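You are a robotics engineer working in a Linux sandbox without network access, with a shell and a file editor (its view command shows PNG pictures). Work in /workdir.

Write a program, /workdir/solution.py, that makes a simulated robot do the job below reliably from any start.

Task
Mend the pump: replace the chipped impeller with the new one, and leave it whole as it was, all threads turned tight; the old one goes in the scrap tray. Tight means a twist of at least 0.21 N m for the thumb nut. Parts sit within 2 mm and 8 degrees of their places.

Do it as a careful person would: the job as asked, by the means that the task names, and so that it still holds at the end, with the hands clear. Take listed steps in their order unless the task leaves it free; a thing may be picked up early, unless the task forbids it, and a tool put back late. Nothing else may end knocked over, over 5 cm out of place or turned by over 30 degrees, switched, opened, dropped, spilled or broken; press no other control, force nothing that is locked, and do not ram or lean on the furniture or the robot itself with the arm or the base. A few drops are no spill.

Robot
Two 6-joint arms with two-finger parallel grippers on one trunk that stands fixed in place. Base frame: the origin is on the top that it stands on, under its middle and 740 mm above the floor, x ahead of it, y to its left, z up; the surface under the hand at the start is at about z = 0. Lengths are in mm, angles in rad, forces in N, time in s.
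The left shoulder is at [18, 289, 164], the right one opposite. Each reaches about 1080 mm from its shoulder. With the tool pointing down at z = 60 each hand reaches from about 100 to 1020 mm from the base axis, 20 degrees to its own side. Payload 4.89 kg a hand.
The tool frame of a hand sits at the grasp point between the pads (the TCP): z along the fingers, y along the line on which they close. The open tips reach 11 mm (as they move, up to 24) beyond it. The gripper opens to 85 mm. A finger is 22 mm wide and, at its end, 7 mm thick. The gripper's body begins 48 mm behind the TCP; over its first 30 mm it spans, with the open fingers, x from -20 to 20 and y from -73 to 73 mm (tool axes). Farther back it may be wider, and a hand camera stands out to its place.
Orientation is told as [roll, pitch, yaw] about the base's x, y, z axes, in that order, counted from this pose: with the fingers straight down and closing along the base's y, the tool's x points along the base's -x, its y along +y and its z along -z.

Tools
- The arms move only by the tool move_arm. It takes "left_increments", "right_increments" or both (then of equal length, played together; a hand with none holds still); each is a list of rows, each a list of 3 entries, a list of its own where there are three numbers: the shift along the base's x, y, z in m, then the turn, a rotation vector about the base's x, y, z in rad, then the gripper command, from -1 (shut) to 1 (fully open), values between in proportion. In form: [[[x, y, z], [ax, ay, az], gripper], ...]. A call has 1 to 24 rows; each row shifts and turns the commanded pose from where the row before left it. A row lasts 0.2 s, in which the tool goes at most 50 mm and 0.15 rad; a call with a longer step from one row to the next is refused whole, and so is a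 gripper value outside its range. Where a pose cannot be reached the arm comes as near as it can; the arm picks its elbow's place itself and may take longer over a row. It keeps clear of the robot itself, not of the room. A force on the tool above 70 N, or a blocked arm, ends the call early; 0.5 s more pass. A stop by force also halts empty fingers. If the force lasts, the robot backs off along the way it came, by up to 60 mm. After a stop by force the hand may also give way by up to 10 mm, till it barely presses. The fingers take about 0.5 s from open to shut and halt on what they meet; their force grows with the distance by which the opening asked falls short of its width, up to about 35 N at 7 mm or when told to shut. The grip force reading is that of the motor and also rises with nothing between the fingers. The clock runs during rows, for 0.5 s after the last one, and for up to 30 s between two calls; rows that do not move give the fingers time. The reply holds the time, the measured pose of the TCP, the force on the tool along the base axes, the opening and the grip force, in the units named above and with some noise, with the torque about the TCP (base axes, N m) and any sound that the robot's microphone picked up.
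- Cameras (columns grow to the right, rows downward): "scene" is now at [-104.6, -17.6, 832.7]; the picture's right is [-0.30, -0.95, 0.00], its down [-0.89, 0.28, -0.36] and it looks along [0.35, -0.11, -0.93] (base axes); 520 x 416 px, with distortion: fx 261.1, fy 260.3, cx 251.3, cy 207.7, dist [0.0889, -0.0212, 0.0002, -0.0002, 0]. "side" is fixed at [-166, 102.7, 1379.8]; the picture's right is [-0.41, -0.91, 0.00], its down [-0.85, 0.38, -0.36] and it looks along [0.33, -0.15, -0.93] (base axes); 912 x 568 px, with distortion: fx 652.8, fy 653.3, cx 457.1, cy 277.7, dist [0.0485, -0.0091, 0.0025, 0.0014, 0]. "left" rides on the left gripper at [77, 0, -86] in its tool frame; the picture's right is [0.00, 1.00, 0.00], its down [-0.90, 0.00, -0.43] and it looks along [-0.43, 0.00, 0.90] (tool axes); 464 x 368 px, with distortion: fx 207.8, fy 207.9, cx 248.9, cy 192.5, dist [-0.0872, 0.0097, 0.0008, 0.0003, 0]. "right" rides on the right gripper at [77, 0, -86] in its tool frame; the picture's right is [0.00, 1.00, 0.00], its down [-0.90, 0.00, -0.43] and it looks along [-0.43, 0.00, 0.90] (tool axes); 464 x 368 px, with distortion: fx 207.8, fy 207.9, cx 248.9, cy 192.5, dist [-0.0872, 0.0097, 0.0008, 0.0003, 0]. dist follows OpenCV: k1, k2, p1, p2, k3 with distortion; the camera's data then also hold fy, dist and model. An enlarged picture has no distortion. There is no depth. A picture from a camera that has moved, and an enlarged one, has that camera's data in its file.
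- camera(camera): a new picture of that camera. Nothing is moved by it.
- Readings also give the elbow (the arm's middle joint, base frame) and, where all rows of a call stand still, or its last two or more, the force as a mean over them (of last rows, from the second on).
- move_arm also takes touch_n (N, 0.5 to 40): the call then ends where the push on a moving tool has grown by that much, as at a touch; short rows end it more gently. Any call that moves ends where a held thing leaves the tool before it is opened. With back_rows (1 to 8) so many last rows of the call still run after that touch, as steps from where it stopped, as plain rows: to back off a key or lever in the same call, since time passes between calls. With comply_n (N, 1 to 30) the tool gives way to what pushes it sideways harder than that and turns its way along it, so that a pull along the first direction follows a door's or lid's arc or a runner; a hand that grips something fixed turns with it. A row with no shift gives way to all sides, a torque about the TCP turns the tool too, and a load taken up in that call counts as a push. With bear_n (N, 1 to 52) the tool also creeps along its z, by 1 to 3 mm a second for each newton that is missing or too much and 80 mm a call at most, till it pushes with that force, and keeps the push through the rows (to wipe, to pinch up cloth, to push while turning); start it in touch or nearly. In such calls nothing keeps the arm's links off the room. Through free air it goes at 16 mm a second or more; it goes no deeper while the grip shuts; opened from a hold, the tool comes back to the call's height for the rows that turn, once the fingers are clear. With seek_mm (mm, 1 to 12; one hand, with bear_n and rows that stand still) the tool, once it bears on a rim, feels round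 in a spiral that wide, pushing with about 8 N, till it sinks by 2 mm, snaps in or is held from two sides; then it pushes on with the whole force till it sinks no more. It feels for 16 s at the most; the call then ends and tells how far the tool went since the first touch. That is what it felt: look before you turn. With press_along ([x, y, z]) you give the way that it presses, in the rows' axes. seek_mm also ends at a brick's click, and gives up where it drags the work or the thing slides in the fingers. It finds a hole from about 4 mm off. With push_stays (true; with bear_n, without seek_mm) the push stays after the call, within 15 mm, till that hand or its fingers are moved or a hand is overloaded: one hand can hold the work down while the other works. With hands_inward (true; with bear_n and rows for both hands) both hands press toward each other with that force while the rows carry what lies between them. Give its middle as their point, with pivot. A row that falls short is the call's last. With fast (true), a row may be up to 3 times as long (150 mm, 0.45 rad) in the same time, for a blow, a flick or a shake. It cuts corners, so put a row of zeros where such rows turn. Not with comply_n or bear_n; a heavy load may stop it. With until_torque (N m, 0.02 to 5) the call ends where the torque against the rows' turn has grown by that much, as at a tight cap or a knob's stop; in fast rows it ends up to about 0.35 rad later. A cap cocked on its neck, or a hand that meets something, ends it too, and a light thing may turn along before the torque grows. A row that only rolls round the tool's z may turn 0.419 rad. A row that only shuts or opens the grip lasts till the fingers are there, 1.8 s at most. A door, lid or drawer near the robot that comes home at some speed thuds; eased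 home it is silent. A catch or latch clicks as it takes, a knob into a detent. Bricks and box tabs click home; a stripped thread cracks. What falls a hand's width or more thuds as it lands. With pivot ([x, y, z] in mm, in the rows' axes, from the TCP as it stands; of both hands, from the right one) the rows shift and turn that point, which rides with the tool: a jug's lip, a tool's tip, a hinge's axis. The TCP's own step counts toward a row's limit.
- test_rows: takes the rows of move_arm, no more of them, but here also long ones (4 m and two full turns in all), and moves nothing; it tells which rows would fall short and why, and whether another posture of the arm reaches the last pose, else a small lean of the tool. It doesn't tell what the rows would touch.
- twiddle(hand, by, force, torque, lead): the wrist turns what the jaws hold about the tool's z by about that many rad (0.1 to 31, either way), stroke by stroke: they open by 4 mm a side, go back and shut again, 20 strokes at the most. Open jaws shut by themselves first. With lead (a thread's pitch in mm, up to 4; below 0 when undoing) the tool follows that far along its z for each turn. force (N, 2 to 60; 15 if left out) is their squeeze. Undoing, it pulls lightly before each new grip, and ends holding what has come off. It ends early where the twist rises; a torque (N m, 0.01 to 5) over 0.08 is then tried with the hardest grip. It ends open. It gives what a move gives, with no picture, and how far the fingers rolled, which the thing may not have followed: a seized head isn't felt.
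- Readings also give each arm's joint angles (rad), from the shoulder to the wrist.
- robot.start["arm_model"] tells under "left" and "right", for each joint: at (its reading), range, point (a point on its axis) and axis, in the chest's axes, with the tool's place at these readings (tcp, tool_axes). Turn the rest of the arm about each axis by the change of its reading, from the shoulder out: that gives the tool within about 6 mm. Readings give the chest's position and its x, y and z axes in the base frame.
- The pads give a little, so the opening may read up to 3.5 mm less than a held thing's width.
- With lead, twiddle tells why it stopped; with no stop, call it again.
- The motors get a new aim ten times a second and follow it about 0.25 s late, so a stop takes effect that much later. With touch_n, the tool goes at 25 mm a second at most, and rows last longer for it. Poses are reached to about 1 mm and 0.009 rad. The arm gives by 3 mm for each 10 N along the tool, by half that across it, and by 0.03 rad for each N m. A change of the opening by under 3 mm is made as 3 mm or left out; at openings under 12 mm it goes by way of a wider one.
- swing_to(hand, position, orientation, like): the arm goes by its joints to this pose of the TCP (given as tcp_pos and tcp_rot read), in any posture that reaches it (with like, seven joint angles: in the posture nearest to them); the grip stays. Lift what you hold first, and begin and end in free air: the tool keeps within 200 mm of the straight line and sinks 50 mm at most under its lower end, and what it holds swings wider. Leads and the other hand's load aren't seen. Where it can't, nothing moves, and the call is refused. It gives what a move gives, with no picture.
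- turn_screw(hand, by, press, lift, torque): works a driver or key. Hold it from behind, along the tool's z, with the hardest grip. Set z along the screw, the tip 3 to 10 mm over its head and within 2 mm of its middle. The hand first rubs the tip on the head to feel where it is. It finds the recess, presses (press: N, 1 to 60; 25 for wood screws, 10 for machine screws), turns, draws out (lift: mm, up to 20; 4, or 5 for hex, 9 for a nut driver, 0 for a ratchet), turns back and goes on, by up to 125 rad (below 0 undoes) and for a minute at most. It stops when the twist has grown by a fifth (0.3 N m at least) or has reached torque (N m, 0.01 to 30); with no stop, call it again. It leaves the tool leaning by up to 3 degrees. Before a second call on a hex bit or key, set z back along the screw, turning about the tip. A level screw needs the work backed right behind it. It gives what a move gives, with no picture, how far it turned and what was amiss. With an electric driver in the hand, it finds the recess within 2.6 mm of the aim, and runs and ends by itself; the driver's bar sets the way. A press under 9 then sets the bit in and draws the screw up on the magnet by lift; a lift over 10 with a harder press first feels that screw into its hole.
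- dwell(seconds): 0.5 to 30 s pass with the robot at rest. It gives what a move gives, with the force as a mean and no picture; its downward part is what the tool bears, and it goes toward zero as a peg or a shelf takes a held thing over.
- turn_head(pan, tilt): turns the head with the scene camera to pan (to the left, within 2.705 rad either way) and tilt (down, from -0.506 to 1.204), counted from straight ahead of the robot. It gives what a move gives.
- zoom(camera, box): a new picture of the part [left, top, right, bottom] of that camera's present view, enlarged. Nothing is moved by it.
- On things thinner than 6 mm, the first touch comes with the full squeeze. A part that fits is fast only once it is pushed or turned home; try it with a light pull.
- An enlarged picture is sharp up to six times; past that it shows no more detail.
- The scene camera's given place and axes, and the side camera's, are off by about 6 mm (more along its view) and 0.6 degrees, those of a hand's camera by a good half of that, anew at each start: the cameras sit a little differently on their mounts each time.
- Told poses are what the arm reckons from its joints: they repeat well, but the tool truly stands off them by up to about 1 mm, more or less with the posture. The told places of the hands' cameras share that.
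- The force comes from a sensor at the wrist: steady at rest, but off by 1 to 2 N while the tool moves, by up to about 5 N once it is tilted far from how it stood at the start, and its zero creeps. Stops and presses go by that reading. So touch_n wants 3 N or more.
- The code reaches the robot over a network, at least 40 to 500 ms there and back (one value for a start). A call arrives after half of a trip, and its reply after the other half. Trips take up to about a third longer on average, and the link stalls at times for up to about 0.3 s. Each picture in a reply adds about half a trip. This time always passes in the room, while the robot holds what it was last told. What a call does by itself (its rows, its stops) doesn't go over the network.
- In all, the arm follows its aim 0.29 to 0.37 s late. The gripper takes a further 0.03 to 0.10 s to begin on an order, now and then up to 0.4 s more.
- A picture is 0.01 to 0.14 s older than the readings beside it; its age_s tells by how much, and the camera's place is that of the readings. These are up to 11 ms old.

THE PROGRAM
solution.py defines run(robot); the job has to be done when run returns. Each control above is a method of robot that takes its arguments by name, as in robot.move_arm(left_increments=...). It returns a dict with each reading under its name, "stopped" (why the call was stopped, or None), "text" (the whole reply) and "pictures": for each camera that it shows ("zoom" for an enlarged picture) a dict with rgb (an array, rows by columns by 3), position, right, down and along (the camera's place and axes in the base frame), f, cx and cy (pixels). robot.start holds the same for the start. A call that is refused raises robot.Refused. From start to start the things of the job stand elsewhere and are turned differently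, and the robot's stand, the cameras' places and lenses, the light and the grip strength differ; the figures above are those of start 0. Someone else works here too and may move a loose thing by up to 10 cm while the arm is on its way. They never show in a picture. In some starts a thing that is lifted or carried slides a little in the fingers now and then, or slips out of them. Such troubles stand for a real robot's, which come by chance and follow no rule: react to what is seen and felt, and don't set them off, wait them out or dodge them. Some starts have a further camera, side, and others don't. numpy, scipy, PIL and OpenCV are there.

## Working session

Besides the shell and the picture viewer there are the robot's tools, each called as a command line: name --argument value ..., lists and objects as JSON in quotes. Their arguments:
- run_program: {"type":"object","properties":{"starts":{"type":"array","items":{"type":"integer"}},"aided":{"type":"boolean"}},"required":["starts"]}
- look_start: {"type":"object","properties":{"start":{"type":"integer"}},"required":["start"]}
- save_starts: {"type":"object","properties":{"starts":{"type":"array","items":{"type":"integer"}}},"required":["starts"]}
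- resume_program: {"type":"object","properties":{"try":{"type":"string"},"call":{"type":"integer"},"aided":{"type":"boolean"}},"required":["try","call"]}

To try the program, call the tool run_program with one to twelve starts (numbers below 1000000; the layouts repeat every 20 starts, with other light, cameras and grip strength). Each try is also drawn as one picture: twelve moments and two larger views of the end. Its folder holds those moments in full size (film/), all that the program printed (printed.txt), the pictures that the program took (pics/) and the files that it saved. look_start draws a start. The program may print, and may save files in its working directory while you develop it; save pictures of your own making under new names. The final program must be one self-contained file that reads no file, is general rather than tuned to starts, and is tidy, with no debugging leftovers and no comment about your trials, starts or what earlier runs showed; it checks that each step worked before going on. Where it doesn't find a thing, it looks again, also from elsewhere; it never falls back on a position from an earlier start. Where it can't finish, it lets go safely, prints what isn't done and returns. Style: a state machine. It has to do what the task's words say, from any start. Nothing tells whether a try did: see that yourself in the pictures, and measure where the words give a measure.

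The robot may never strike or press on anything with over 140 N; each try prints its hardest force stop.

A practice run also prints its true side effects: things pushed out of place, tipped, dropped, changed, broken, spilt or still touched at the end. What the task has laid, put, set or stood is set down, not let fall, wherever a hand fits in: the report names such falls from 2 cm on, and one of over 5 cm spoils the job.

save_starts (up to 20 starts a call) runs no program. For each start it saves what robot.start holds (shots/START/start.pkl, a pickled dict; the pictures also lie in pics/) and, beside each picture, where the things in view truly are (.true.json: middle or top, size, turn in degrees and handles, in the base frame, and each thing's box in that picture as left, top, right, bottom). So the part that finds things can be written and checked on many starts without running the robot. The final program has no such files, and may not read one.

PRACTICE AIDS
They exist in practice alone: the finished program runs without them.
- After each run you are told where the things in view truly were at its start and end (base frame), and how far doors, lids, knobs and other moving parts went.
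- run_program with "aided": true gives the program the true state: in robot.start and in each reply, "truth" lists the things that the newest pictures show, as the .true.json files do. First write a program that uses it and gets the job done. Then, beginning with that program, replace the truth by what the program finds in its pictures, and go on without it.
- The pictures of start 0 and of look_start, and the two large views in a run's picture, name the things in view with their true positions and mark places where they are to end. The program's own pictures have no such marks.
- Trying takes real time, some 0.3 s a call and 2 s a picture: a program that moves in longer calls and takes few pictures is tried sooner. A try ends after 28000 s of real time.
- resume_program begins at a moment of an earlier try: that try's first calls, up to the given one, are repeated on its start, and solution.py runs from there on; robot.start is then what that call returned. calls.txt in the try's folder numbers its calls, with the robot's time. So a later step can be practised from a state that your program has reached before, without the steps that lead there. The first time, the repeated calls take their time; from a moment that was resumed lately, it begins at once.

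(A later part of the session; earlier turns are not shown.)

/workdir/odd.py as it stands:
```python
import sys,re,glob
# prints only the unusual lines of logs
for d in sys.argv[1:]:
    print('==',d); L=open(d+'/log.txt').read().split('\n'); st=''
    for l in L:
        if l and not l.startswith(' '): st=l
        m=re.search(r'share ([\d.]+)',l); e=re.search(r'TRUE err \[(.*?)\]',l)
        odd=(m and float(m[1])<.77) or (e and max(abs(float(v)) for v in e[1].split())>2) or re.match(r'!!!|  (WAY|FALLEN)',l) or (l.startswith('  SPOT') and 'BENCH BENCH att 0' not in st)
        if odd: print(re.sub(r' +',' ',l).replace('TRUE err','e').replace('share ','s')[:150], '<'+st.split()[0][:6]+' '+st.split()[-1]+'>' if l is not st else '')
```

```bash
cd /workdir && for s in 54 55 56 57 58 59; do cp runs/027_start$s/log.txt data/log027_$s.txt; done; cp runs/027_start56/rec.pkl data/rec027_56.pkl; cp runs/027_start58/rec.pkl data/rec027_58.pkl; python odd.py runs/027_*; grep -n -i "force\b\|422\|overload" runs/027_start56/log.txt | cut -c1-500
```

```text
== runs/027_start54
 WAY [206.5 -233.3 195.0 y90.0 t14.3] 0s <SET_DO t333>
 WAY [206.8 -189.6 47.7 y135.0 t7.2] 2s <SET_DO t333>
 WAY [204.5 -235.9 195.0 y90.0 t14.3] 0s <LOCATE t358>
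== runs/027_start55
!!! TROUBLE @304 stopped in row 4 (right hand): the held thing left the tool; the commanded pose is now the measured one 
== runs/027_start56
 SEE 163 cover [244.3 300.0 -0.0 y-0.3 t0.0] s0.76 1s e [-0.7 0. -0. ] y-90 t0 <LOCATE t281>
 WAY [187.0 -231.3 195.0 y135.0 t14.3] 0s <SET_DO t328>
 WAY [158.3 -191.2 48.8 y135.0 t14.3] 1s <SET_DO t328>
 WAY [188.9 -220.6 195.0 y135.0 t14.3] 0s <LOCATE t362>
 WAY [87.2 45.6 40.9 y-128.6 t7.2] 0s <GRASP t373>
 SEE 303 cover [244.4 300.0 -0.0 y-0.2 t0.0] s0.76 1s e [-0.6 0. -0. ] y-90 t0 <LOCATE t475>
!!! TROUBLE @332 the cover is 2.5 mm off its seat 
 SEE 336 cover [208.4 26.4 85.3 y3.8 t2.9] s0.69 0s e [ 0.4 0.7 -0.7] y-86 t4 <LOCATE t518>
 FALLEN 341 cover [208.2 26.1 86.2 y3.7 t3.7] s0.78 spot [208.2 25.4 108. ] 22s e [-0.1 0.3 0.1] y-86 t4 <LOCATE t518>
 HOLD 353 cover [-1.0 0.4 -57.0 y0.4 t2.4] s0.64 from [0.3 0.7 -53.0 y-0.2 t3.6] 0s e [-0.5 -0.6 0.7] y-86 t2 <SEAT t556>
 HOLD 353 cover [-0.3 0.0 -57.3 y0.5 t10.1] s0.64 from [0.3 0.7 -53.0 y-0.2 t3.6] 0s e [-3. -1.3 0.2] y-86 t2 <SEAT t556>
!!! TROUBLE @356 the cover does not go onto its seat 
 HOLD 362 cover [0.5 -0.3 -57.5 y0.7 t10.2] s0.65 from [-0.3 0.0 -57.3 y0.5 t10.1] 0s e [-2.6 -1.2 -0. ] y-87 t7 <SEAT t575>
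 HOLD 362 cover [0.5 -0.3 -57.5 y0.7 t10.2] s0.65 from [-0.3 0.0 -57.3 y0.5 t10.1] 0s e [-2.6 -1.2 -0. ] y-87 t7 <SEAT t575>
 SEE 372 cover [207.7 25.6 82.6 y3.5 t0.5] s0.69 0s e [-0.1 -0.3 -1.4] y-86 t0 <LOCATE t605>
 FALLEN 377 cover [207.3 26.1 83.9 y3.5 t0.2] s0.79 spot [203.1 24.9 108. ] 22s e [-0.6 0.2 -0.1] y-86 t0 <LOCATE t605>
== runs/027_start57
 WAY [144.8 -81.0 195.0 y-45.0 t14.3] 0s <SET_DO t314>
 WAY [182.3 -107.0 47.1 y45.0 t7.2] 2s <SET_DO t314>
 WAY [145.5 -73.6 195.0 y-45.0 t14.3] 0s <LOCATE t333>
 SEE 226 new impeller [124.2 278.5 0.0 y30.8 t0.0] s0.02 0s e [79.2 3.5 -0.5] y-71 t0 <GRASP t340>
!!! TROUBLE @226 the new impeller is no longer where it was 
 SEE 233 new impeller [128.8 267.7 0.0 y56.8 t0.0] s0.00 0s e [83.8 -7.3 -0.5] y-71 t0 <LOCATE t348>
 WAY [166.6 263.7 195.0 y180.0 t14.3] 0s <LOCATE t348>
 FALLEN 238 new impeller [117.0 258.7 35.6 y138.1 t142.5] s0.09 spot [116.8 263.7 15.5] 5s e [65.9 -9.1 7.3] y-71 t0 <LOCATE t348>
 SPOT [ 43.1 268.3 15.5] <LOCATE t348>
 WAY [46.0 273.0 40.9 y108.5 t7.2] 0s <GRASP t378>
== runs/027_start58
!!! TROUBLE @299 the fingers missed the cover 
 SEE 306 cover [252.5 294.8 -0.0 y-27.1 t0.0] s0.08 1s e [-63.5 -17.2 -0. ] y-94 t0 <LOCATE t434>
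 FALLEN 311 cover [292.9 310.5 56.6 y113.7 t121.9] s0.23 spot [245.1 300.9 24. ] 16s e [-43.1 2.4 19.9] y-94 t0 <LOCATE t434>
 SPOT [305. 308.4 24. ] <LOCATE t434>
== runs/027_start59
248:    257 move t422 1  [207.7, 25.7, 195.1] [-0.003, 0.0, 0.0] F [0.0, 0.3, -0.3] Tz 0.01 w 0.0 28.4  
318:    330 move t516 12 {'touch_n': 3} [208.8, 25.9, 158.5] [-0.004, -0.002, 0.059] F [0.8, -1.0, 5.8] Tz 0.01 w 0.0 25.3  stops so far: 1, the hardest at 422 N | stopped in row 12 (right hand): the force on the tool passed its limit at 422 N (the readings are from after the stop); the commanded pose is now the measured one
319:    332 move t518 2  [207.9, 25.7, 193.0] [-0.002, -0.002, 0.059] F [0.1, 0.1, -0.5] Tz 0.03 w 0.0 28.7  stops so far: 1, the hardest at 422 N
322:    335 move t520 4  [208.0, 25.9, 193.8] [-0.002, -0.002, 0.787] F [0.7, 0.3, -0.3] Tz -0.02 w 85.2 0.1  stops so far: 1, the hardest at 422 N
326:    340 move t524 8  [208.0, 25.9, 193.4] [0.002, 0.0, -1.576] F [0.0, -0.3, -0.7] Tz -0.02 w 85.2 0.1  stops so far: 1, the hardest at 422 N
330:    344 move t549 6  [208.0, 25.8, 194.0] [0.002, 0.0, 0.061] F [0.5, 0.0, -0.7] Tz 0.03 w 37.6 0.1  stops so far: 1, the hardest at 422 N
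331:    345 move t550 2  [207.8, 25.9, 168.9] [0.002, 0.0, 0.059] F [0.2, 0.4, -0.1] Tz 0.02 w 37.6 0.1  stops so far: 1, the hardest at 422 N
332:    346 move t553 8 {'touch_n': 4} [207.9, 26.0, 139.0] [0.002, 0.0, 0.068] F [-0.1, 0.1, -0.4] Tz 0.03 w 37.6 0.1  stops so far: 1, the hardest at 422 N
333:    347 move t554 1  [207.9, 26.0, 139.2] [0.002, 0.0, 0.068] F [-0.3, -0.4, 0.7] Tz 0.0 w 27.6 35.7  stops so far: 1, the hardest at 422 N
334:    348 move t556 8  [208.1, 25.8, 166.9] [0.002, 0.0, 0.068] F [0.4, 0.0, -1.1] Tz 0.0 w 27.6 35.9  stops so far: 1, the hardest at 422 N
336:    350 move t558 2  [207.8, 25.8, 194.9] [0.002, 0.0, 0.068] F [0.2, 0.7, -1.1] Tz -0.02 w 27.6 35.9  stops so far: 1, the hardest at 422 N
337:    351 move t560 2  [211.1, 26.7, 195.1] [-0.03, 0.061, 0.068] F [0.4, -0.2, -1.1] Tz 0.0 w 27.6 35.9  stops so far: 1, the hardest at 422 N
338:    352 move t561 2  [211.2, 26.8, 177.5] [-0.029, 0.059, 0.068] F [-0.1, 0.0, -0.6] Tz 0.04 w 27.6 36.0  stops so far: 1, the hardest at 422 N
342:    354 move t563 2  [218.2, 28.0, 169.3] [-0.031, 0.173, 0.051] F [0.4, -0.7, -0.7] Tz 0.01 w 27.6 35.9  stops so far: 1, the hardest at 422 N
343:    355 move t566 17 {'touch_n': 3} [218.0, 28.1, 150.1] [-0.03, 0.173, 0.05] F [-0.4, -0.1, 1.1] Tz 0.06 w 27.6 35.8 TOUCH stops so far: 1, the hardest at 422 N
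344:    356 move t573 6 {'bear_n': 8, 'seek_mm': 3} [217.4, 26.4, 144.6] [-0.014, 0.166, 0.063] F [0.4, 0.4, 0.3] Tz 0.01 w 27.6 35.7  the right tool went since the first touch: [-0.6, -1.8, -5.0] | stops so far: 1, the hardest at 422 N | stopped in row 6 (right hand): it sank and bears again, or is held from two sides; the commanded pose is now the measured one
346:    357 move t575 7  [222.6, 26.7, 172.1] [-0.014, 0.166, 0.063] F [0.4, -0.1, -1.0] Tz 0.01 w 27.6 36.0  stops so far: 1, the hardest at 422 N
348:    359 move t577 2  [222.7, 26.7, 194.8] [-0.014, 0.168, 0.063] F [0.4, 0.0, -0.9] Tz 0.02 w 27.6 36.2  stops so far: 1, the hardest at 422 N
349:    360 move t578 2  [218.6, 28.1, 194.6] [-0.032, 0.167, 0.051] F [0.9, -0.3, -0.8] Tz 0.02 w 27.6 35.9  stops so far: 1, the hardest at 422 N
350:    361 move t579 2  [218.8, 28.3, 181.6] [-0.031, 0.176, 0.051] F [0.3, 0.0, -0.5] Tz 0.01 w 27.6 36.3  stops so far: 1, the hardest at 422 N
354:    363 move t581 2  [217.6, 28.6, 169.9] [-0.031, 0.176, 0.051] F [0.2, -0.2, -0.4] Tz 0.02 w 27.6 36.2  stops so far: 1, the hardest at 422 N
355:    364 move t585 17 {'touch_n': 3} [217.5, 28.4, 145.4] [-0.031, 0.177, 0.053] F [0.1, -0.8, 0.6] Tz 0.06 w 27.6 35.7 TOUCH stops so far: 1, the hardest at 422 N
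356:    365 move t602 6 {'bear_n': 8, 'seek_mm': 3} [212.1, 26.7, 140.8] [-0.012, 0.162, 0.047] F [1.2, -0.3, -0.3] Tz 0.01 w 27.6 36.0  the right tool went since the first touch: [-5.1, -1.6, -4.6] | stops so far: 1, the hardest at 422 N | stopped in row 6 (right hand): it sank and bears again, or is held from two sides; the commanded pose is now the measured one
357:    366 move t603 1  [212.1, 26.7, 140.7] [-0.012, 0.164, 0.047] F [0.1, -0.4, -0.7] Tz 0.02 w 38.0 0.0  stops so far: 1, the hardest at 422 N
358:    368 move t605 3  [212.3, 26.8, 194.6] [-0.012, 0.164, 0.047] F [0.3, 0.1, -0.7] Tz 0.02 w 38.0 0.0  stops so far: 1, the hardest at 422 N
360:    371 move t607 4  [203.1, 24.8, 194.9] [-0.002, 0.002, -0.791] F [0.3, 0.1, -0.3] Tz 0.02 w 84.8 0.1  stops so far: 1, the hardest at 422 N
364:    376 move t611 8  [203.1, 24.7, 194.6] [0.0, 0.002, 1.572] F [0.0, 0.0, -0.2] Tz 0.0 w 84.8 0.1  stops so far: 1, the hardest at 422 N
368:    378 move t636 1  [203.1, 24.7, 194.5] [0.0, 0.002, 1.571] F [0.0, -0.2, -0.2] Tz 0.0 w 0.0 28.9  stops so far: 1, the hardest at 422 N
369:    380 move t638 6  [208.3, 25.3, 194.6] [-0.002, 0.001, 0.067] F [-0.2, -0.2, -0.3] Tz -0.02 w 0.0 28.8  stops so far: 1, the hardest at 422 N
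370:    381 move t639 2  [208.3, 25.3, 181.0] [-0.002, 0.001, 0.068] F [-0.1, 0.0, -0.1] Tz 0.0 w 0.0 29.4  stops so far: 1, the hardest at 422 N
371:    382 move t643 12 {'touch_n': 3} [208.3, 25.7, 155.7] [-0.002, 0.001, 0.068] F [-0.2, 0.5, 0.8] Tz 0.0 w 0.0 26.2 TOUCH stops so far: 1, the hardest at 422 N
372:    384 move t644 2  [208.2, 25.6, 194.8] [0.002, 0.0, 0.061] F [-0.3, 0.0, -0.7] Tz -0.01 w 0.0 28.8  stops so far: 1, the hardest at 422 N
374:    387 move t647 5  [219.7, 175.5, 194.9] [0.0, -0.003, 0.003] F [0.0, -0.1, 0.1] Tz 0.0 w 85.2 0.1  stops so far: 1, the hardest at 422 N
378:    391 move t649 4  [219.9, 175.1, 66.9] [0.002, -0.004, -0.003] F [-0.2, 0.3, 0.3] Tz 0.02 w 44.0 0.1  stops so far: 1, the hardest at 422 N
381:    393 move t651 2  [219.8, 175.4, 62.9] [0.002, -0.004, -0.003] F [-0.1, -0.5, -0.2] Tz 0.03 w 44.0 0.1  stops so far: 1, the hardest at 422 N
382:    394 move t653 7 {'touch_n': 4} [219.9, 175.2, 37.0] [0.002, 0.005, -0.004] F [0.1, 0.1, -0.4] Tz 0.02 w 44.0 0.1  stops so far: 1, the hardest at 422 N
383:    395 move t655 1  [220.0, 175.2, 37.1] [0.003, 0.005, -0.004] F [-0.3, 0.0, 0.3] Tz 0.0 w 27.6 35.6  stops so far: 1, the hardest at 422 N
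384:    396 move t657 7  [220.2, 175.4, 64.8] [0.003, 0.005, -0.004] F [-0.8, 0.0, -0.9] Tz -0.02 w 27.6 36.0  stops so far: 1, the hardest at 422 N
386:    398 move t659 4  [220.0, 174.7, 195.1] [0.002, 0.005, -0.004] F [-0.2, -0.4, -0.7] Tz -0.02 w 27.6 35.5  stops so far: 1, the hardest at 422 N
387:    399 move t661 6  [211.3, -28.0, 195.1] [0.001, 0.007, 0.058] F [-0.7, 0.0, -0.5] Tz 0.0 w 27.6 35.6  stops so far: 1, the hardest at 422 N
388:    400 move t662 2  [211.7, -27.8, 161.9] [0.004, 0.005, 0.058] F [0.2, -0.3, -0.4] Tz 0.01 w 27.6 35.4  stops so far: 1, the hardest at 422 N
391:    402 move t664 2  [211.5, -27.8, 150.2] [0.003, 0.007, 0.058] F [-0.5, -0.6, 0.0] Tz -0.02 w 27.6 36.4  stops so far: 1, the hardest at 422 N
392:    403 move t667 11 {'touch_n': 3} [211.6, -28.4, 133.3] [0.002, 0.007, 0.058] F [0.3, -0.2, -0.1] Tz 0.03 w 27.6 35.9 TOUCH stops so far: 1, the hardest at 422 N
393:    404 move t669 1  [211.6, -28.5, 133.3] [0.002, 0.007, 0.058] F [-0.2, -0.2, -0.3] Tz 0.0 w 37.2 0.0  stops so far: 1, the hardest at 422 N
394:    406 move t670 3  [211.6, -28.2, 195.0] [0.002, 0.007, 0.058] F [-0.2, -0.6, -1.1] Tz -0.04 w 37.2 0.1  stops so far: 1, the hardest at 422 N
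396:    409 move t672 2  [211.5, -28.2, 194.9] [0.002, -0.002, 0.002] F [-0.1, -0.5, -0.9] Tz -0.02 w 84.8 0.0  stops so far: 1, the hardest at 422 N
400:    412 move t676 12  [211.5, -28.1, 194.6] [0.0, -0.002, -2.555] F [0.0, -0.3, -0.5] Tz -0.01 w 37.6 0.1  stops so far: 1, the hardest at 422 N
401:    413 move t678 3  [211.8, -28.6, 149.3] [0.0, -0.002, -2.557] F [-0.3, -0.5, -0.9] Tz 0.0 w 37.6 0.2  stops so far: 1, the hardest at 422 N
402:    414 move t680 5 {'touch_n': 4} [211.7, -28.1, 133.7] [0.0, -0.002, -2.555] F [-0.1, 0.1, -0.3] Tz 0.02 w 37.6 0.0  stops so far: 1, the hardest at 422 N
403:    415 move t681 1  [211.9, -28.3, 133.9] [0.0, -0.002, -2.557] F [0.9, -1.4, 0.5] Tz -0.01 w 28.0 35.6  stops so far: 1, the hardest at 422 N
404:    416 move t685 14 {'until_torque': 0.15} [211.8, -28.4, 133.0] [-0.002, -0.002, -1.97] F [-0.2, -1.2, 3.0] Tz 0.02 w 28.0 35.4  stops so far: 1, the hardest at 422 N
405:    417 move t686 1  [212.1, -28.2, 131.8] [-0.002, -0.002, -1.974] F [0.0, -0.7, 0.1] Tz 0.02 w 37.2 0.0  stops so far: 1, the hardest at 422 N
406:    418 move t690 14  [212.0, -28.1, 131.4] [0.004, 0.001, -2.55] F [-0.2, -0.2, -0.2] Tz 0.03 w 37.2 0.1  stops so far: 1, the hardest at 422 N
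407:    419 move t691 1  [212.0, -28.1, 131.6] [0.004, 0.001, -2.548] F [-0.1, -0.5, 0.5] Tz 0.05 w 27.6 36.0  stops so far: 1, the hardest at 422 N
408:    420 move t695 14 {'until_torque': 0.15} [212.2, -28.4, 130.5] [0.003, 0.002, -1.972] F [-0.8, -0.3, -0.3] Tz 0.04 w 27.6 35.8  stops so far: 1, the hardest at 422 N
409:    421 move t696 1  [212.2, -28.4, 130.4] [0.003, 0.002, -1.974] F [-0.4, -0.4, -0.2] Tz 0.01 w 38.0 0.1  stops so far: 1, the hardest at 422 N
410:    422 move t700 14  [212.1, -28.2, 130.0] [0.0, -0.002, -2.552] F [-0.3, 0.0, -0.1] Tz 0.01 w 38.0 0.0  stops so far: 1, the hardest at 422 N
411:    423 move t701 1  [212.2, -28.3, 130.2] [0.0, 0.0, -2.552] F [-0.1, -0.5, 0.8] Tz 0.02 w 27.6 36.0  stops so far: 1, the hardest at 422 N
412:    424 move t706 14 {'until_torque': 0.15} [211.9, -28.3, 129.5] [0.0, -0.002, -1.967] F [0.5, 0.7, -0.9] Tz 0.01 w 27.6 35.9  stops so far: 1, the hardest at 422 N
413:    425 move t708 1  [211.9, -28.3, 130.3] [0.0, -0.002, -1.967] F [-0.2, -0.5, -0.6] Tz -0.01 w 38.0 0.0  stops so far: 1, the hardest at 422 N
414:    426 move t712 14  [211.7, -28.2, 129.9] [0.0, -0.002, -2.557] F [0.1, -0.5, -0.3] Tz 0.0 w 38.0 0.0  stops so far: 1, the hardest at 422 N
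415:    427 move t713 1  [211.8, -28.3, 130.2] [0.0, -0.002, -2.555] F [-0.1, -0.5, -0.3] Tz -0.01 w 27.6 36.2  stops so far: 1, the hardest at 422 N
416:    428 move t717 14 {'until_torque': 0.15} [211.8, -28.4, 129.5] [-0.002, -0.002, -1.967] F [-0.5, -0.7, 0.4] Tz 0.03 w 27.6 35.6  stops so far: 1, the hardest at 422 N
417:    429 move t718 1  [211.8, -28.4, 129.4] [-0.002, -0.002, -1.969] F [-0.3, -0.6, 0.3] Tz 0.01 w 37.2 0.0  stops so far: 1, the hardest at 422 N
418:    430 move t722 14  [211.6, -28.4, 129.0] [0.004, 0.002, -2.555] F [-0.1, -0.5, -0.9] Tz 0.0 w 37.2 0.1  stops so far: 1, the hardest at 422 N
419:    431 move t723 1  [211.6, -28.3, 129.1] [0.004, 0.003, -2.555] F [-0.4, -0.4, -0.5] Tz -0.03 w 27.6 35.7  stops so far: 1, the hardest at 422 N
420:    432 move t728 14 {'until_torque': 0.15} [211.9, -28.5, 128.2] [0.002, 0.003, -1.976] F [-0.3, -1.2, 2.4] Tz 0.01 w 27.6 35.5  stops so far: 1, the hardest at 422 N
421:    433 move t729 1  [212.0, -28.5, 127.2] [0.002, 0.003, -1.969] F [-0.2, -0.2, -0.2] Tz -0.01 w 37.2 0.0  stops so far: 1, the hardest at 422 N
422:    434 move t733 14  [211.9, -28.4, 127.5] [-0.002, -0.002, -2.555] F [-0.5, 0.0, -0.1] Tz 0.0 w 37.2 0.0  stops so far: 1, the hardest at 422 N
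423:    435 move t734 1  [211.9, -28.3, 127.6] [-0.002, -0.002, -2.555] F [-0.4, -0.3, 0.5] Tz 0.0 w 27.6 35.8  stops so far: 1, the hardest at 422 N
424:    436 move t738 14 {'until_torque': 0.15} [212.1, -28.4, 126.7] [-0.002, -0.002, -1.973] F [-0.5, -0.2, -0.4] Tz 0.02 w 27.6 35.3  stops so far: 1, the hardest at 422 N
425:    437 move t739 1  [212.1, -28.4, 127.7] [-0.002, -0.002, -1.974] F [-0.3, -0.5, -0.3] Tz -0.01 w 38.0 0.1  stops so far: 1, the hardest at 422 N
426:    438 move t743 14  [211.9, -28.4, 127.7] [-0.002, 0.003, -2.557] F [-0.3, -0.1, -0.2] Tz -0.02 w 38.0 0.0  stops so far: 1, the hardest at 422 N
427:    439 move t744 1  [211.8, -28.4, 127.7] [-0.002, 0.003, -2.557] F [-0.3, -0.6, 0.5] Tz -0.05 w 27.6 35.7  stops so far: 1, the hardest at 422 N
428:    440 move t748 14 {'until_torque': 0.15} [212.3, -28.2, 126.7] [-0.002, 0.004, 0.037] F [-0.7, -0.1, -0.8] Tz -0.28 w 27.6 35.7  stops so far: 1, the hardest at 422 N | stopped in row 11 (right hand): the torque grew by the amount asked; the commanded pose is now the measured one
429:    441 move t749 1  [212.3, -28.1, 126.7] [-0.002, 0.003, 0.103] F [-0.1, -0.6, -0.1] Tz -0.01 w 38.0 0.0  stops so far: 1, the hardest at 422 N
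430:    442 move t751 4  [212.2, -28.1, 127.6] [-0.002, 0.003, 0.943] F [0.0, -0.2, -0.6] Tz 0.0 w 38.0 0.0  stops so far: 1, the hardest at 422 N
431:    443 move t752 2  [211.1, -28.2, 126.8] [0.004, -0.002, 0.88] F [-0.5, -0.4, -0.4] Tz -0.01 w 38.0 0.1  stops so far: 1, the hardest at 422 N
432:    444 twid t765 0 {'by': 1.5, 'force': 30, 'torque': 0.3, 'lead': 1.0} [211.6, -28.5, 126.8] [-0.002, -0.002, 0.565] F [-0.3, 0.0, 0.1] Tz -0.01 w 41.2 0.0  stops so far: 1, the hardest at 422 N | fingers rolled: 0.122 | strokes: 2 | stopped: the twist at the wrist rose to the torque asked for
433:    446 move t767 3  [211.4, -28.7, 195.4] [0.0, -0.002, 0.565] F [-0.4, -0.3, -0.7] Tz -0.01 w 38.0 0.0  stops so far: 1, the hardest at 422 N
435:    447 move t768 1  [211.4, -28.7, 195.4] [-0.002, -0.002, 0.565] F [-0.3, -0.5, -0.7] Tz -0.01 w 0.0 27.1  stops so far: 1, the hardest at 422 N
436:    449 move t770 3  [211.4, -28.7, 195.3] [-0.002, -0.002, 0.068] F [0.2, -0.4, -0.5] Tz -0.01 w 0.0 26.8  stops so far: 1, the hardest at 422 N
437:    450 move t771 2  [211.9, -28.2, 160.1] [-0.002, -0.002, 0.068] F [-0.7, -0.3, -0.1] Tz 0.02 w 0.0 27.4  stops so far: 1, the hardest at 422 N
438:    451 move t774 10 {'touch_n': 3} [212.0, -27.4, 141.3] [-0.002, -0.002, 0.059] F [-0.3, -0.6, 0.1] Tz 0.02 w 0.0 26.8 TOUCH stops so far: 1, the hardest at 422 N
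439:    453 move t776 3  [211.3, -28.0, 195.0] [-0.002, -0.002, 0.059] F [-0.1, 0.3, -0.5] Tz -0.02 w 0.0 26.9  stops so far: 1, the hardest at 422 N
441:    456 move t778 6  [143.9, 175.5, 194.9] [0.0, 0.003, 0.002] F [-0.3, -0.5, -0.3] Tz 0.0 w 84.8 0.1  stops so far: 1, the hardest at 422 N
445:    460 move t781 4  [144.2, 175.2, 67.0] [0.002, 0.003, 0.002] F [-0.3, 0.0, 0.1] Tz 0.01 w 44.0 0.1  stops so far: 1, the hardest at 422 N
448:    462 move t783 2  [145.3, 175.1, 62.8] [0.002, 0.003, -0.007] F [-0.2, 0.0, 0.2] Tz 0.02 w 44.0 0.1  stops so far: 1, the hardest at 422 N
449:    463 move t785 7 {'touch_n': 4} [145.2, 175.4, 37.4] [0.002, 0.003, -0.007] F [-0.3, -0.1, 0.3] Tz 0.0 w 44.0 0.1  stops so far: 1, the hardest at 422 N
450:    464 move t787 1  [145.2, 175.4, 37.5] [0.004, 0.003, -0.007] F [-0.7, -0.9, 2.6] Tz -0.01 w 28.0 35.3  stops so far: 1, the hardest at 422 N
451:    465 move t790 8  [145.1, 175.0, 65.0] [0.002, 0.003, -0.007] F [-0.4, 0.2, -0.6] Tz -0.04 w 28.0 35.4  stops so far: 1, the hardest at 422 N
453:    467 move t792 4  [145.1, 175.4, 195.2] [0.002, 0.003, -0.007] F [-0.8, -0.2, -0.8] Tz 0.01 w 28.0 35.8  stops so far: 1, the hardest at 422 N
454:    468 move t793 4  [206.0, 79.2, 194.7] [0.001, -0.002, 0.059] F [-0.7, -0.6, -0.4] Tz 0.0 w 28.0 35.9  stops so far: 1, the hardest at 422 N
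455:    469 move t795 2  [205.6, 79.4, 162.6] [0.009, 0.0, 0.06] F [-0.5, -0.6, 0.3] Tz 0.0 w 28.0 35.7  stops so far: 1, the hardest at 422 N
458:    471 move t796 2  [205.9, 79.7, 151.0] [0.009, 0.0, 0.06] F [0.3, 0.0, 0.1] Tz 0.01 w 28.0 35.8  stops so far: 1, the hardest at 422 N
459:    472 move t799 11 {'touch_n': 3} [205.3, 79.5, 133.5] [0.007, 0.0, 0.06] F [-0.6, 0.3, 0.7] Tz 0.0 w 28.0 35.6 TOUCH stops so far: 1, the hardest at 422 N
460:    473 move t800 1  [205.3, 79.5, 133.5] [0.007, 0.0, 0.06] F [-0.4, -0.2, 0.0] Tz 0.02 w 38.4 0.1  stops so far: 1, the hardest at 422 N
461:    475 move t802 3  [205.5, 80.1, 195.5] [0.007, 0.0, 0.06] F [0.3, -0.1, -0.8] Tz 0.01 w 38.4 0.2  stops so far: 1, the hardest at 422 N
463:    478 move t805 2  [205.0, 80.3, 195.4] [-0.002, 0.002, -0.002] F [-0.3, 0.0, -0.5] Tz 0.01 w 85.2 0.0  stops so far: 1, the hardest at 422 N
467:    481 move t809 13  [205.1, 80.4, 195.0] [0.002, -0.002, -2.403] F [-0.2, -0.4, 0.1] Tz 0.02 w 38.0 0.1  stops so far: 1, the hardest at 422 N
468:    482 move t811 3  [205.0, 79.7, 149.2] [0.002, -0.002, -2.405] F [-0.4, -0.2, 0.3] Tz 0.01 w 38.0 0.1  stops so far: 1, the hardest at 422 N
469:    483 move t812 5 {'touch_n': 4} [205.2, 79.9, 133.1] [0.002, -0.002, -2.405] F [0.0, -0.3, -0.2] Tz -0.02 w 38.0 0.1  stops so far: 1, the hardest at 422 N
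470:    484 move t814 1  [205.1, 79.6, 133.0] [-0.004, 0.003, -2.405] F [-0.2, -0.8, 0.0] Tz -0.02 w 28.0 35.5  stops so far: 1, the hardest at 422 N
471:    485 move t819 14 {'until_torque': 0.15} [205.0, 79.8, 131.9] [-0.003, 0.002, -1.82] F [-0.1, -0.1, 0.0] Tz 0.03 w 28.0 35.8  stops so far: 1, the hardest at 422 N
472:    486 move t820 1  [205.0, 79.8, 131.9] [-0.003, 0.002, -1.82] F [-0.3, -0.2, 0.1] Tz 0.0 w 37.2 0.1  stops so far: 1, the hardest at 422 N
473:    487 move t824 14  [205.0, 79.9, 131.7] [0.004, 0.0, -2.4] F [0.0, 0.4, 0.5] Tz 0.03 w 37.2 0.0  stops so far: 1, the hardest at 422 N
474:    488 move t825 1  [205.1, 79.9, 131.9] [0.002, 0.0, -2.401] F [0.1, 0.1, 0.9] Tz 0.01 w 27.6 36.2  stops so far: 1, the hardest at 422 N
475:    489 move t829 14 {'until_torque': 0.15} [205.0, 79.9, 130.9] [0.002, 0.0, -1.819] F [-0.8, -0.4, 3.1] Tz 0.03 w 27.6 35.7  stops so far: 1, the hardest at 422 N
476:    490 move t830 1  [205.2, 79.8, 129.8] [0.002, 0.0, -1.822] F [-0.4, -0.3, 0.2] Tz 0.0 w 38.0 0.0  stops so far: 1, the hardest at 422 N
477:    491 move t834 14  [205.0, 79.7, 131.5] [-0.003, -0.002, -2.402] F [0.0, -0.6, -0.2] Tz -0.01 w 38.0 0.1  stops so far: 1, the hardest at 422 N
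478:    492 move t835 1  [205.1, 79.6, 131.5] [-0.003, -0.002, -2.4] F [0.6, -1.3, 0.0] Tz 0.02 w 28.0 35.4  stops so far: 1, the hardest at 422 N
479:    493 move t839 14 {'until_torque': 0.15} [205.1, 79.5, 130.5] [-0.005, 0.0, -1.817] F [-0.5, -0.1, -0.3] Tz 0.03 w 28.0 35.6  stops so far: 1, the hardest at 422 N
480:    494 move t840 1  [205.1, 79.5, 130.5] [-0.005, 0.0, -1.819] F [-0.4, -0.3, -0.2] Tz 0.01 w 37.2 0.1  stops so far: 1, the hardest at 422 N
481:    495 move t844 14  [205.0, 79.4, 130.2] [0.004, 0.002, -2.405] F [-0.4, -0.1, 0.2] Tz 0.01 w 37.2 0.0  stops so far: 1, the hardest at 422 N
482:    496 move t845 1  [205.0, 79.5, 130.3] [0.004, 0.002, -2.407] F [-0.8, 0.4, 0.4] Tz -0.02 w 27.6 35.3  stops so far: 1, the hardest at 422 N
483:    497 move t849 14 {'until_torque': 0.15} [205.1, 79.6, 129.5] [0.0, 0.002, -1.82] F [-0.1, -0.9, 2.4] Tz 0.02 w 27.6 35.6  stops so far: 1, the hardest at 422 N
484:    498 move t850 1  [205.1, 79.5, 129.1] [0.0, 0.002, -1.819] F [-0.3, -0.1, -0.1] Tz 0.01 w 38.0 0.2  stops so far: 1, the hardest at 422 N
485:    499 move t854 14  [205.0, 79.5, 128.7] [0.002, -0.002, -2.402] F [0.4, -0.2, -0.2] Tz 0.02 w 38.0 0.0  stops so far: 1, the hardest at 422 N
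486:    500 move t855 1  [205.0, 79.5, 129.0] [0.002, -0.002, -2.4] F [0.6, -0.3, 0.3] Tz 0.02 w 28.0 35.9  stops so far: 1, the hardest at 422 N
487:    501 move t859 14 {'until_torque': 0.15} [204.8, 79.6, 128.1] [0.0, -0.002, -1.82] F [-0.8, -0.4, 3.0] Tz 0.05 w 28.0 36.2  stops so far: 1, the hardest at 422 N
488:    502 move t860 1  [205.1, 79.4, 127.0] [0.0, -0.002, -1.822] F [-0.7, -0.1, -0.2] Tz 0.01 w 37.2 0.2  stops so far: 1, the hardest at 422 N
489:    503 move t864 14  [204.8, 79.3, 129.2] [0.0, -0.003, -2.398] F [-0.8, 0.0, -0.3] Tz 0.0 w 37.2 0.0  stops so far: 1, the hardest at 422 N
490:    504 move t866 1  [204.8, 79.4, 129.4] [0.0, -0.002, -2.4] F [-0.9, 0.2, 0.3] Tz 0.0 w 27.6 35.8  stops so far: 1, the hardest at 422 N
491:    505 move t869 14 {'until_torque': 0.15} [205.1, 79.3, 128.7] [0.0, -0.002, -1.817] F [-0.7, -0.6, 3.1] Tz 0.03 w 27.6 35.9  stops so far: 1, the hardest at 422 N
492:    506 move t870 1  [204.8, 79.2, 127.7] [-0.001, -0.002, -1.821] F [-0.2, -0.6, 0.1] Tz -0.01 w 37.2 0.1  stops so far: 1, the hardest at 422 N
493:    507 move t874 14  [204.8, 79.3, 127.5] [0.002, 0.0, -2.402] F [-0.5, 0.3, -0.2] Tz 0.01 w 37.2 0.1  stops so far: 1, the hardest at 422 N
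494:    508 move t876 1  [204.8, 79.4, 127.7] [0.002, 0.002, -2.402] F [-0.8, 0.7, 0.3] Tz 0.0 w 28.0 36.2  stops so far: 1, the hardest at 422 N
495:    509 move t878 14 {'until_torque': 0.15} [205.2, 79.6, 126.5] [0.002, 0.002, 0.377] F [-0.6, -0.6, 0.1] Tz -0.14 w 27.6 35.8  stops so far: 1, the hardest at 422 N | stopped in row 11 (right hand): the torque grew by the amount asked; the commanded pose is now the measured one
496:    510 move t880 1  [205.2, 79.6, 126.4] [0.002, 0.002, 0.438] F [-0.1, 0.3, -0.2] Tz -0.01 w 38.0 0.0  stops so far: 1, the hardest at 422 N
497:    511 move t881 3  [205.0, 79.6, 127.4] [0.002, 0.002, 1.089] F [-0.1, -0.6, -0.3] Tz 0.0 w 38.0 0.1  stops so far: 1, the hardest at 422 N
498:    512 move t883 2  [205.0, 79.7, 127.4] [-0.009, -0.003, 1.03] F [-0.5, -0.2, -0.5] Tz -0.01 w 38.0 0.1  stops so far: 1, the hardest at 422 N
499:    513 twid t895 0 {'by': 1.5, 'force': 30, 'torque': 0.3, 'lead': 1.0} [204.9, 79.8, 127.3] [-0.007, -0.004, 0.792] F [-0.3, -0.4, -0.2] Tz 0.0 w 41.2 0.0  stops so far: 1, the hardest at 422 N | fingers rolled: 0.14 | strokes: 2 | stopped: the twist at the wrist rose to the torque asked for
500:    515 move t897 3  [205.0, 79.9, 195.1] [-0.007, -0.004, 0.792] F [-0.1, 0.1, -0.5] Tz -0.01 w 37.2 0.0  stops so far: 1, the hardest at 422 N
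502:    516 move t898 1  [205.0, 79.9, 195.0] [-0.007, -0.004, 0.792] F [-0.1, 0.0, -0.6] Tz -0.01 w 0.0 26.2  stops so far: 1, the hardest at 422 N
503:    518 move t900 4  [205.0, 79.9, 194.8] [0.0, 0.004, 0.065] F [-0.2, -0.4, -0.1] Tz -0.01 w 0.0 26.5  stops so far: 1, the hardest at 422 N
504:    519 move t902 2  [205.1, 79.7, 161.1] [0.0, 0.002, 0.065] F [0.0, -0.1, 0.3] Tz 0.02 w 0.0 26.0  stops so far: 1, the hardest at 422 N
505:    520 move t905 10 {'touch_n': 3} [205.1, 79.5, 141.3] [0.0, 0.002, 0.065] F [-0.3, 0.0, 0.9] Tz 0.01 w 0.0 25.7 TOUCH stops so far: 1, the hardest at 422 N
506:    522 move t906 3  [205.1, 79.2, 194.8] [0.0, 0.002, 0.065] F [0.2, -0.5, -0.7] Tz 0.02 w 0.0 26.9  stops so far: 1, the hardest at 422 N
508:    524 move t909 6  [259.5, 30.2, 399.2] [-0.004, 0.0, 0.002] F [-0.5, -0.2, -0.5] Tz -0.02 w 0.0 26.4  stops so far: 1, the hardest at 422 N
```

```bash
cd /workdir && sed -n 222,321p data/log027_56.txt | grep -v "^    [0-9]* zoom" | sed 's/stops so far.*422 N//' | cut -c1-190 | tail -62
```

```text
    262 move t431 12 {'bear_n': 50} [208.3, 26.0, 118.3] [0.005, -0.002, 0.061] F [-7.0, -11.4, 50.0] Tz 0.02 w 0.0 26.3  
    263 move t433 4  [208.4, 26.1, 118.5] [0.0, 0.0, 0.061] F [-1.0, 1.9, 4.9] Tz 0.0 w 0.0 29.0  
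    264 move t434 9 {'touch_n': 3} [208.4, 26.1, 118.6] [0.0, 0.0, 0.061] F [-0.3, 0.1, 1.0] Tz 0.0 w 0.0 28.6 TOUCH 
    266 move t436 3  [208.3, 25.2, 195.2] [0.0, 0.0, 0.061] F [0.0, -0.1, -0.8] Tz 0.01 w 0.0 28.7  
LOCATE strainer PUMP BENCH att 0 t436
    269 move t439 7  [118.6, 275.4, 194.7] [-0.003, 0.0, 1.573] F [0.3, -0.1, -0.5] Tz -0.01 w 85.2 0.1  
  SEE 270 strainer [119.5 275.3 -0.0 y90.4 t0.0] share 0.98 0s TRUE err [-0.5  0.3 -0. ] y0 t0
GRASP strainer PUMP BENCH att 1 t439
    273 move t442 4  [119.9, 274.8, 59.8] [-0.003, 0.0, 1.571] F [-0.3, 0.6, 0.2] Tz -0.01 w 52.0 0.0  
  SEE 274 strainer [119.9 275.6 -0.0 y90.6 t0.0] share 0.94 0s TRUE err [-0.1  0.6 -0. ] y0 t0
    275 move t443 2  [119.6, 274.9, 56.0] [-0.003, 0.0, 1.571] F [0.2, 0.1, -0.1] Tz 0.0 w 52.0 0.0  
    276 move t446 7 {'touch_n': 4} [119.9, 275.1, 29.9] [-0.003, -0.002, 1.571] F [-0.1, 0.1, -0.3] Tz 0.02 w 52.0 0.0  
    277 move t448 1  [119.7, 275.2, 29.9] [0.002, -0.002, 1.571] F [0.2, 0.1, -0.4] Tz 0.0 w 36.0 35.4  
    278 move t450 8  [120.0, 275.0, 58.1] [0.002, -0.002, 1.571] F [0.1, 0.8, -0.8] Tz 0.01 w 36.0 35.1  
SEAT strainer PUMP LIFTED att 1 t450
    280 move t452 5  [120.0, 275.2, 195.7] [0.002, -0.002, 1.571] F [0.3, 0.8, -0.7] Tz 0.0 w 36.0 35.4  
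    281 move t455 7  [208.3, 25.5, 194.9] [0.005, 0.002, 0.068] F [0.0, 0.1, -0.3] Tz 0.02 w 36.0 35.5  
    282 move t456 3  [208.2, 26.0, 136.0] [0.004, -0.007, 0.061] F [0.0, 0.4, -0.3] Tz 0.0 w 36.0 36.0  
  HOLD 283 strainer [0.4 -0.0 -30.8 y-0.1 t0.5] share 0.87 from [0.3 -0.0 -29.9 y-0.0 t0.2] 0s TRUE err [-0.2  0.1 -0.8] y-86 t0
    284 move t458 2  [208.7, 25.1, 124.1] [0.004, -0.005, 0.061] F [0.2, 0.6, 0.1] Tz 0.0 w 36.0 35.5  
    285 move t461 10 {'touch_n': 3} [208.5, 26.0, 110.5] [0.004, -0.005, 0.061] F [0.1, 0.3, 0.9] Tz 0.01 w 36.0 35.8 TOUCH 
    286 move t462 1  [208.5, 26.0, 110.4] [0.004, -0.005, 0.061] F [0.1, 0.1, 0.1] Tz 0.01 w 46.4 0.0  
    288 move t464 3  [207.5, 25.3, 194.7] [0.002, 0.0, 0.061] F [0.4, 0.3, -0.5] Tz 0.01 w 46.4 0.1  
LOCATE strainer PUMP PUMP att 1 t464
    291 move t466 2  [209.6, 25.9, 194.7] [0.002, 0.0, 0.003] F [-0.2, 0.4, -0.7] Tz 0.02 w 85.2 0.1  
  SEE 292 strainer [208.5 26.0 80.7 y3.3 t0.6] share 0.95 0s TRUE err [-0.6 -0.   0.7] y-86 t0
GAUGE strainer PUMP PUMP att 1 t466
    293 move t468 1  [209.6, 25.9, 194.6] [0.002, 0.0, 0.003] F [-0.2, 0.6, -0.7] Tz 0.02 w 28.4 0.1  
    295 move t469 2  [208.8, 26.0, 195.3] [0.002, 0.0, 0.061] F [0.2, 0.1, -0.1] Tz 0.02 w 28.4 0.0  
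    296 move t471 3  [208.1, 25.4, 135.0] [0.0, 0.0, 0.061] F [0.0, 0.5, -0.1] Tz 0.03 w 28.4 0.1  
    297 move t473 6 {'touch_n': 3} [208.3, 25.8, 125.3] [0.0, 0.0, 0.061] F [0.2, 0.4, 0.8] Tz 0.03 w 28.4 0.2 TOUCH 
    299 move t475 3  [208.2, 25.5, 195.3] [0.002, 0.0, 0.061] F [0.0, 0.1, -0.6] Tz 0.01 w 28.4 0.1  
LOCATE cover PUMP BENCH att 0 t475
    302 move t478 8  [244.1, 300.5, 194.8] [-0.002, 0.005, 0.005] F [0.0, -0.4, -0.3] Tz 0.02 w 85.2 0.1  
  SEE 303 cover [244.4 300.0 -0.0 y-0.2 t0.0] share 0.76 1s TRUE err [-0.6  0.  -0. ] y-90 t0
GRASP cover PUMP BENCH att 1 t478
    306 move t482 4  [244.4, 299.6, 83.4] [0.0, 0.004, -0.003] F [-0.1, 0.1, 0.1] Tz 0.03 w 43.6 0.0  
  SEE 307 cover [245.0 300.0 -0.0 y-0.3 t0.0] share 0.80 1s TRUE err [ 0.  0. -0.] y-90 t0
    308 move t484 2  [245.5, 299.4, 78.9] [-0.002, -0.004, -0.003] F [0.1, 0.4, -0.6] Tz 0.03 w 43.6 0.0  
    309 move t487 7 {'touch_n': 4} [245.3, 299.8, 53.5] [0.0, -0.004, -0.003] F [-0.2, 0.0, -0.2] Tz 0.02 w 43.6 0.0  
    310 move t488 1  [245.3, 299.8, 53.5] [0.0, -0.004, -0.003] F [0.0, -0.3, -0.2] Tz 0.0 w 27.6 36.5  
    311 move t490 7  [244.7, 299.7, 81.2] [0.0, -0.004, -0.003] F [0.3, -0.3, -1.1] Tz 0.01 w 27.6 36.0  
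SEAT cover PUMP LIFTED att 1 t490
    313 move t492 4  [245.1, 300.2, 195.7] [0.0, -0.004, -0.003] F [-0.3, 0.0, -1.1] Tz 0.02 w 27.6 35.8  
    314 move t495 8  [208.9, 25.9, 195.4] [-0.002, -0.002, 0.063] F [-0.1, 0.3, -0.8] Tz 0.02 w 27.6 35.7  
    315 move t496 2  [209.0, 25.9, 178.9] [-0.002, -0.002, 0.063] F [0.1, 0.1, -0.6] Tz 0.04 w 27.6 36.1  
  HOLD 316 cover [-0.5 -0.1 -53.6 y0.0 t0.6] share 0.87 from [-0.5 0.0 -53.5 y-0.1 t0.3] 0s TRUE err [-0.2 -0.3 -0.7] y-86 t0
    317 move t498 2  [208.3, 25.5, 166.7] [-0.003, -0.01, 0.063] F [0.0, 0.6, -0.3] Tz 0.01 w 27.6 36.3  
    318 move t502 17 {'touch_n': 3} [208.4, 25.4, 137.4] [-0.002, -0.01, 0.063] F [0.4, 0.0, 0.5] Tz 0.0 w 27.6 35.8 TOUCH 
    319 move t504 1  [208.4, 25.4, 137.4] [-0.003, -0.01, 0.063] F [0.3, -0.3, 0.2] Tz 0.01 w 37.6 0.1  
    321 move t505 3  [208.4, 25.5, 195.6] [-0.002, -0.01, 0.063] F [-0.2, 0.3, -0.2] Tz 0.02 w 37.6 0.1  
LOCATE cover PUMP PUMP att 1 t505
    324 move t508 2  [208.6, 25.5, 195.5] [-0.001, -0.002, 0.003] F [0.1, 0.2, -0.7] Tz 0.02 w 85.2 0.0  
  SEE 325 cover [208.0 25.4 83.6 y3.5 t0.4] share 0.80 0s TRUE err [ 0.2  0.4 -0.4] y-86 t0
GAUGE cover PUMP PUMP att 1 t508
    326 move t510 1  [208.6, 25.5, 195.4] [-0.001, -0.002, 0.003] F [0.1, 0.3, -0.7] Tz 0.02 w 0.0 28.7  
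    328 move t512 2  [208.6, 25.5, 195.3] [-0.002, -0.002, 0.061] F [-0.1, -0.3, -0.4] Tz 0.04 w 0.0 28.2  
    329 move t513 2  [208.4, 25.5, 180.9] [-0.002, -0.002, 0.059] F [-0.1, 0.1, 0.1] Tz 0.02 w 0.0 28.4  
    330 move t516 12 {'touch_n': 3} [208.8, 25.9, 158.5] [-0.004, -0.002, 0.059] F [0.8, -1.0, 5.8] Tz 0.01 w 0.0 25.3   (the readings are from after the stop); the commanded pose is now the
    332 move t518 2  [207.9, 25.7, 193.0] [-0.002, -0.002, 0.059] F [0.1, 0.1, -0.5] Tz 0.03 w 0.0 28.7  
!!! TROUBLE @332 the cover is 2.5 mm off its seat
LOCATE cover PUMP PUMP att 2 t518
```

```bash
cd /workdir && cat dev.py | head -70
```

```text
import glob,json,pickle,numpy as np,cv2
np.set_printoptions(precision=3,suppress=True,linewidth=200)
for f in sorted(glob.glob('/workdir/src/[1-8]*.py')): exec(compile(open(f).read(),f,'exec'))
def loadpic(p):
    d=json.load(open(p.replace('.png','.json'))); d={k:(np.array(v) if isinstance(v,list) else v) for k,v in d.items()}
    d['rgb']=cv2.imread(p)[:,:,::-1].copy(); return d
def overlay(view,items,k=2):
    im=cv2.resize(view.rgb,None,fx=k,fy=k,interpolation=cv2.INTER_CUBIC)
    for solids,pose in items:
        P,_=visible_edges(solids,pose,view.eye); P=apply(pose,P)
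        hid=np.zeros(len(P),bool)
        for b in view.blockers: hid|=hidden_by(*b,P,view.eye)
        for (u,v),h in zip((view.pixels(P)+.5)*k-.5,hid): cv2.circle(im,(int(u*16),int(v*16)),18,(0,120,255) if h else (255,0,255),-1,cv2.LINE_AA,4)
    return im
def sheet(ims,cols,out='/tmp/a.png'):
    h=max(i.shape[0] for i in ims); w=max(i.shape[1] for i in ims); rows=-(-len(ims)//cols)
    W=np.zeros((rows*h,cols*w,3),np.uint8)
    for j,i in enumerate(ims): W[j//cols*h:j//cols*h+i.shape[0],j%cols*w:j%cols*w+i.shape[1]]=i
    cv2.imwrite(out,W[:,:,::-1])
def owner(solids,P):
    """index of the solid on whose edge each point lies"""
    d=[]
    for s in solids:
        if isinstance(s,Round):
            r=np.linalg.norm(P[:,:2]-s.at,axis=1); e=np.abs(r-s.radius)
            if len(s.rims)>2: e=np.minimum(e,np.abs(r-np.linalg.norm(s.rims[2][0][0,:2]-s.at)))
            d.append(e+np.maximum(0,np.maximum(s.low-P[:,2],P[:,2]-s.high)))
        else: d.append(np.maximum(0,np.maximum(s.low-P,P-s.high)).sum(1)+1e-4)
    return np.argmin(d,0)
def morph(A,B,P,own):
    Q=P.copy()
    for i,(a,b) in enumerate(zip(A,B)):
        m=own==i
        if isinstance(a,Round):
            d=P[m,:2]-a.at; r=np.linalg.norm(d,axis=1,keepdims=True); k=np.full_like(r,b.radius/a.radius)
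            if len(a.rims)>2: k[r<a.radius-.1]=np.linalg.norm(b.rims[2][0][0,:2]-b.at)/np.linalg.norm(a.rims[2][0][0,:2]-a.at)
            Q[m,:2]=b.at+d*k; Q[m,2]=b.low+(P[m,2]-a.low)*(b.high-b.low)/(a.high-a.low)
        else: Q[m]=b.low+(P[m]-a.low)*(b.high-b.low)/(a.high-a.low)
    return Q
def fit_dims(build,d0,sights,spread,reaches=(2,1.5,1,.7,.5),dprior=.5):
    n=len(spread); v=np.r_[np.zeros(n),list(d0.values())]; v0=v.copy(); keys=list(d0); sp=np.r_[spread,np.ones(len(keys))*dprior]
    for reach in reaches:
        A=build(**dict(zip(keys,v[n:]))); M=[view.match(A,pose,reach) for view,pose in sights(v[:n])]; own=[owner(A,m.points) for m in M]
        def res(v,split=False):
            B=build(**dict(zip(keys,v[n:]))); r=[]
            for m,o,(view,pose) in zip(M,own,sights(v[:n])):
                r.append(np.sum((view.pixels(apply(pose,morph(A,B,m.points,o)))-m.targets)*m.across,1)/m.scale)
            return r if split else np.concatenate(r)
        for _ in range(2):
            w=np.concatenate([m.trust for m in M])/np.sqrt(1+(3*res(v)/reach)**2)
            v=least_squares(lambda u:np.r_[w*res(u),.5*(u-v0)/sp],v,x_scale=sp,method='lm').x
    print(v[:n],{k:round(float(x),2) for k,x in zip(keys,v[n:])},'med',[round(float(np.median(np.abs(r))),2) for r in res(v,True)])
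    return v[:n],build(**dict(zip(keys,v[n:])))

def recview(r,things=()):
    pic=dict(r['pic']); pic['rgb']=cv2.imdecode(np.frombuffer(pic['rgb'],np.uint8),1)
    return View(pic,r['correction'],[(finger_solids(r['width']),r['tool']),*things])
def recs(p): return pickle.load(open(p,'rb'))
class Stub:
    class Refused(Exception): pass
    def __init__(s,n=0): s.start=pickle.load(open(f'/workdir/shots/{n%20}/start.pkl','rb'))
    def test_rows(s,**k): return {'text':''}
def ps(P): return '[%.1f %.1f %.1f y%.1f t%.1f]' % (*P[:3, 3], math.degrees(yaw_of(P)), math.degrees(tilt_of(P)))
def jobat(p,n=0):
    J=Job(Stub(n)); J.pump,J.tray,J.leaflet,J.wood,J.held=p['pump'],p['tray'],p['leaflet'],p['wood'],p.get('held'); J.eye.correction=p['correction']
    for q,P in zip(J.parts,p.get('poses',[])): q.pose=P
    J.steps=[(q,Place.BENCH) for q in J.parts if q.name==p['part']]; J.hand.pose=J.hand.aim=p['tool']; J.hand.width=p['width']
    return J
```

```bash
cd /workdir && ls runs/*/log.txt | wc -l; grep -h "passed its limit" runs/*/log.txt | grep -v TROUBLE | cut -c1-130; grep -l "passed its limit" runs/*/log.txt; echo; grep -H "off its seat" runs/*/log.txt | cut -c1-150; echo; grep -h "^GAUGE" runs/*/log.txt | awk '{print $2,$3}' | sort | uniq -c; grep -l "passed its limit" runs/*/calls.txt runs/*/printed.txt 2>/dev/null
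```

```text
48
    152 move t263 11  [671.7, -236.4, 216.4] [-0.002, 0.0, -0.026] F [-3.1, 0.8, -0.5] Tz 0.04 w 85.2 0.1  stops so far: 1, the ha
    164 move t283 11  [676.0, -197.2, 216.9] [-0.005, 0.0, -0.021] F [-3.6, -0.3, 0.2] Tz -0.05 w 85.2 0.0  stops so far: 2, the h
    176 move t302 11  [674.5, -205.9, 217.0] [-0.003, 0.003, -0.023] F [-3.8, -0.1, 0.7] Tz -0.02 w 85.2 0.0  stops so far: 3, the
    188 move t322 11  [675.4, -197.7, 216.9] [-0.005, 0.004, -0.024] F [-4.8, -0.2, 0.4] Tz -0.07 w 85.2 0.0  stops so far: 4, the
    200 move t341 11  [678.6, -230.0, 211.9] [-0.014, -0.075, -0.017] F [-1.0, 0.0, -0.3] Tz 0.02 w 85.2 0.0  stops so far: 5, the
    212 move t361 11  [674.7, -201.4, 218.8] [0.005, 0.005, -0.023] F [-1.6, -0.3, 0.0] Tz -0.01 w 85.2 0.1  stops so far: 6, the 
    224 move t380 11  [669.8, -248.3, 216.1] [-0.005, 0.005, -0.021] F [-4.6, -0.7, 0.3] Tz -0.07 w 85.2 0.1  stops so far: 7, the
    234 move t396 11  [671.5, -238.6, 215.3] [0.0, 0.0, -0.025] F [-3.6, -0.3, 0.5] Tz -0.05 w 85.2 0.0  stops so far: 8, the hard
    244 move t412 11  [675.6, -201.1, 217.2] [-0.009, -0.002, -0.021] F [-1.4, -0.4, 0.1] Tz 0.0 w 85.2 0.1  stops so far: 9, the 
    330 move t516 12 {'touch_n': 3} [208.8, 25.9, 158.5] [-0.004, -0.002, 0.059] F [0.8, -1.0, 5.8] Tz 0.01 w 0.0 25.3  stops so f
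runs/017_start3/log.txt
runs/027_start56/log.txt

runs/027_start56/log.txt:!!! TROUBLE @332 the cover is 2.5 mm off its seat

     31 cover PUMP
     27 left thumb
     31 new impeller
     30 right thumb
     31 strainer PUMP
runs/017_start3/printed.txt
```

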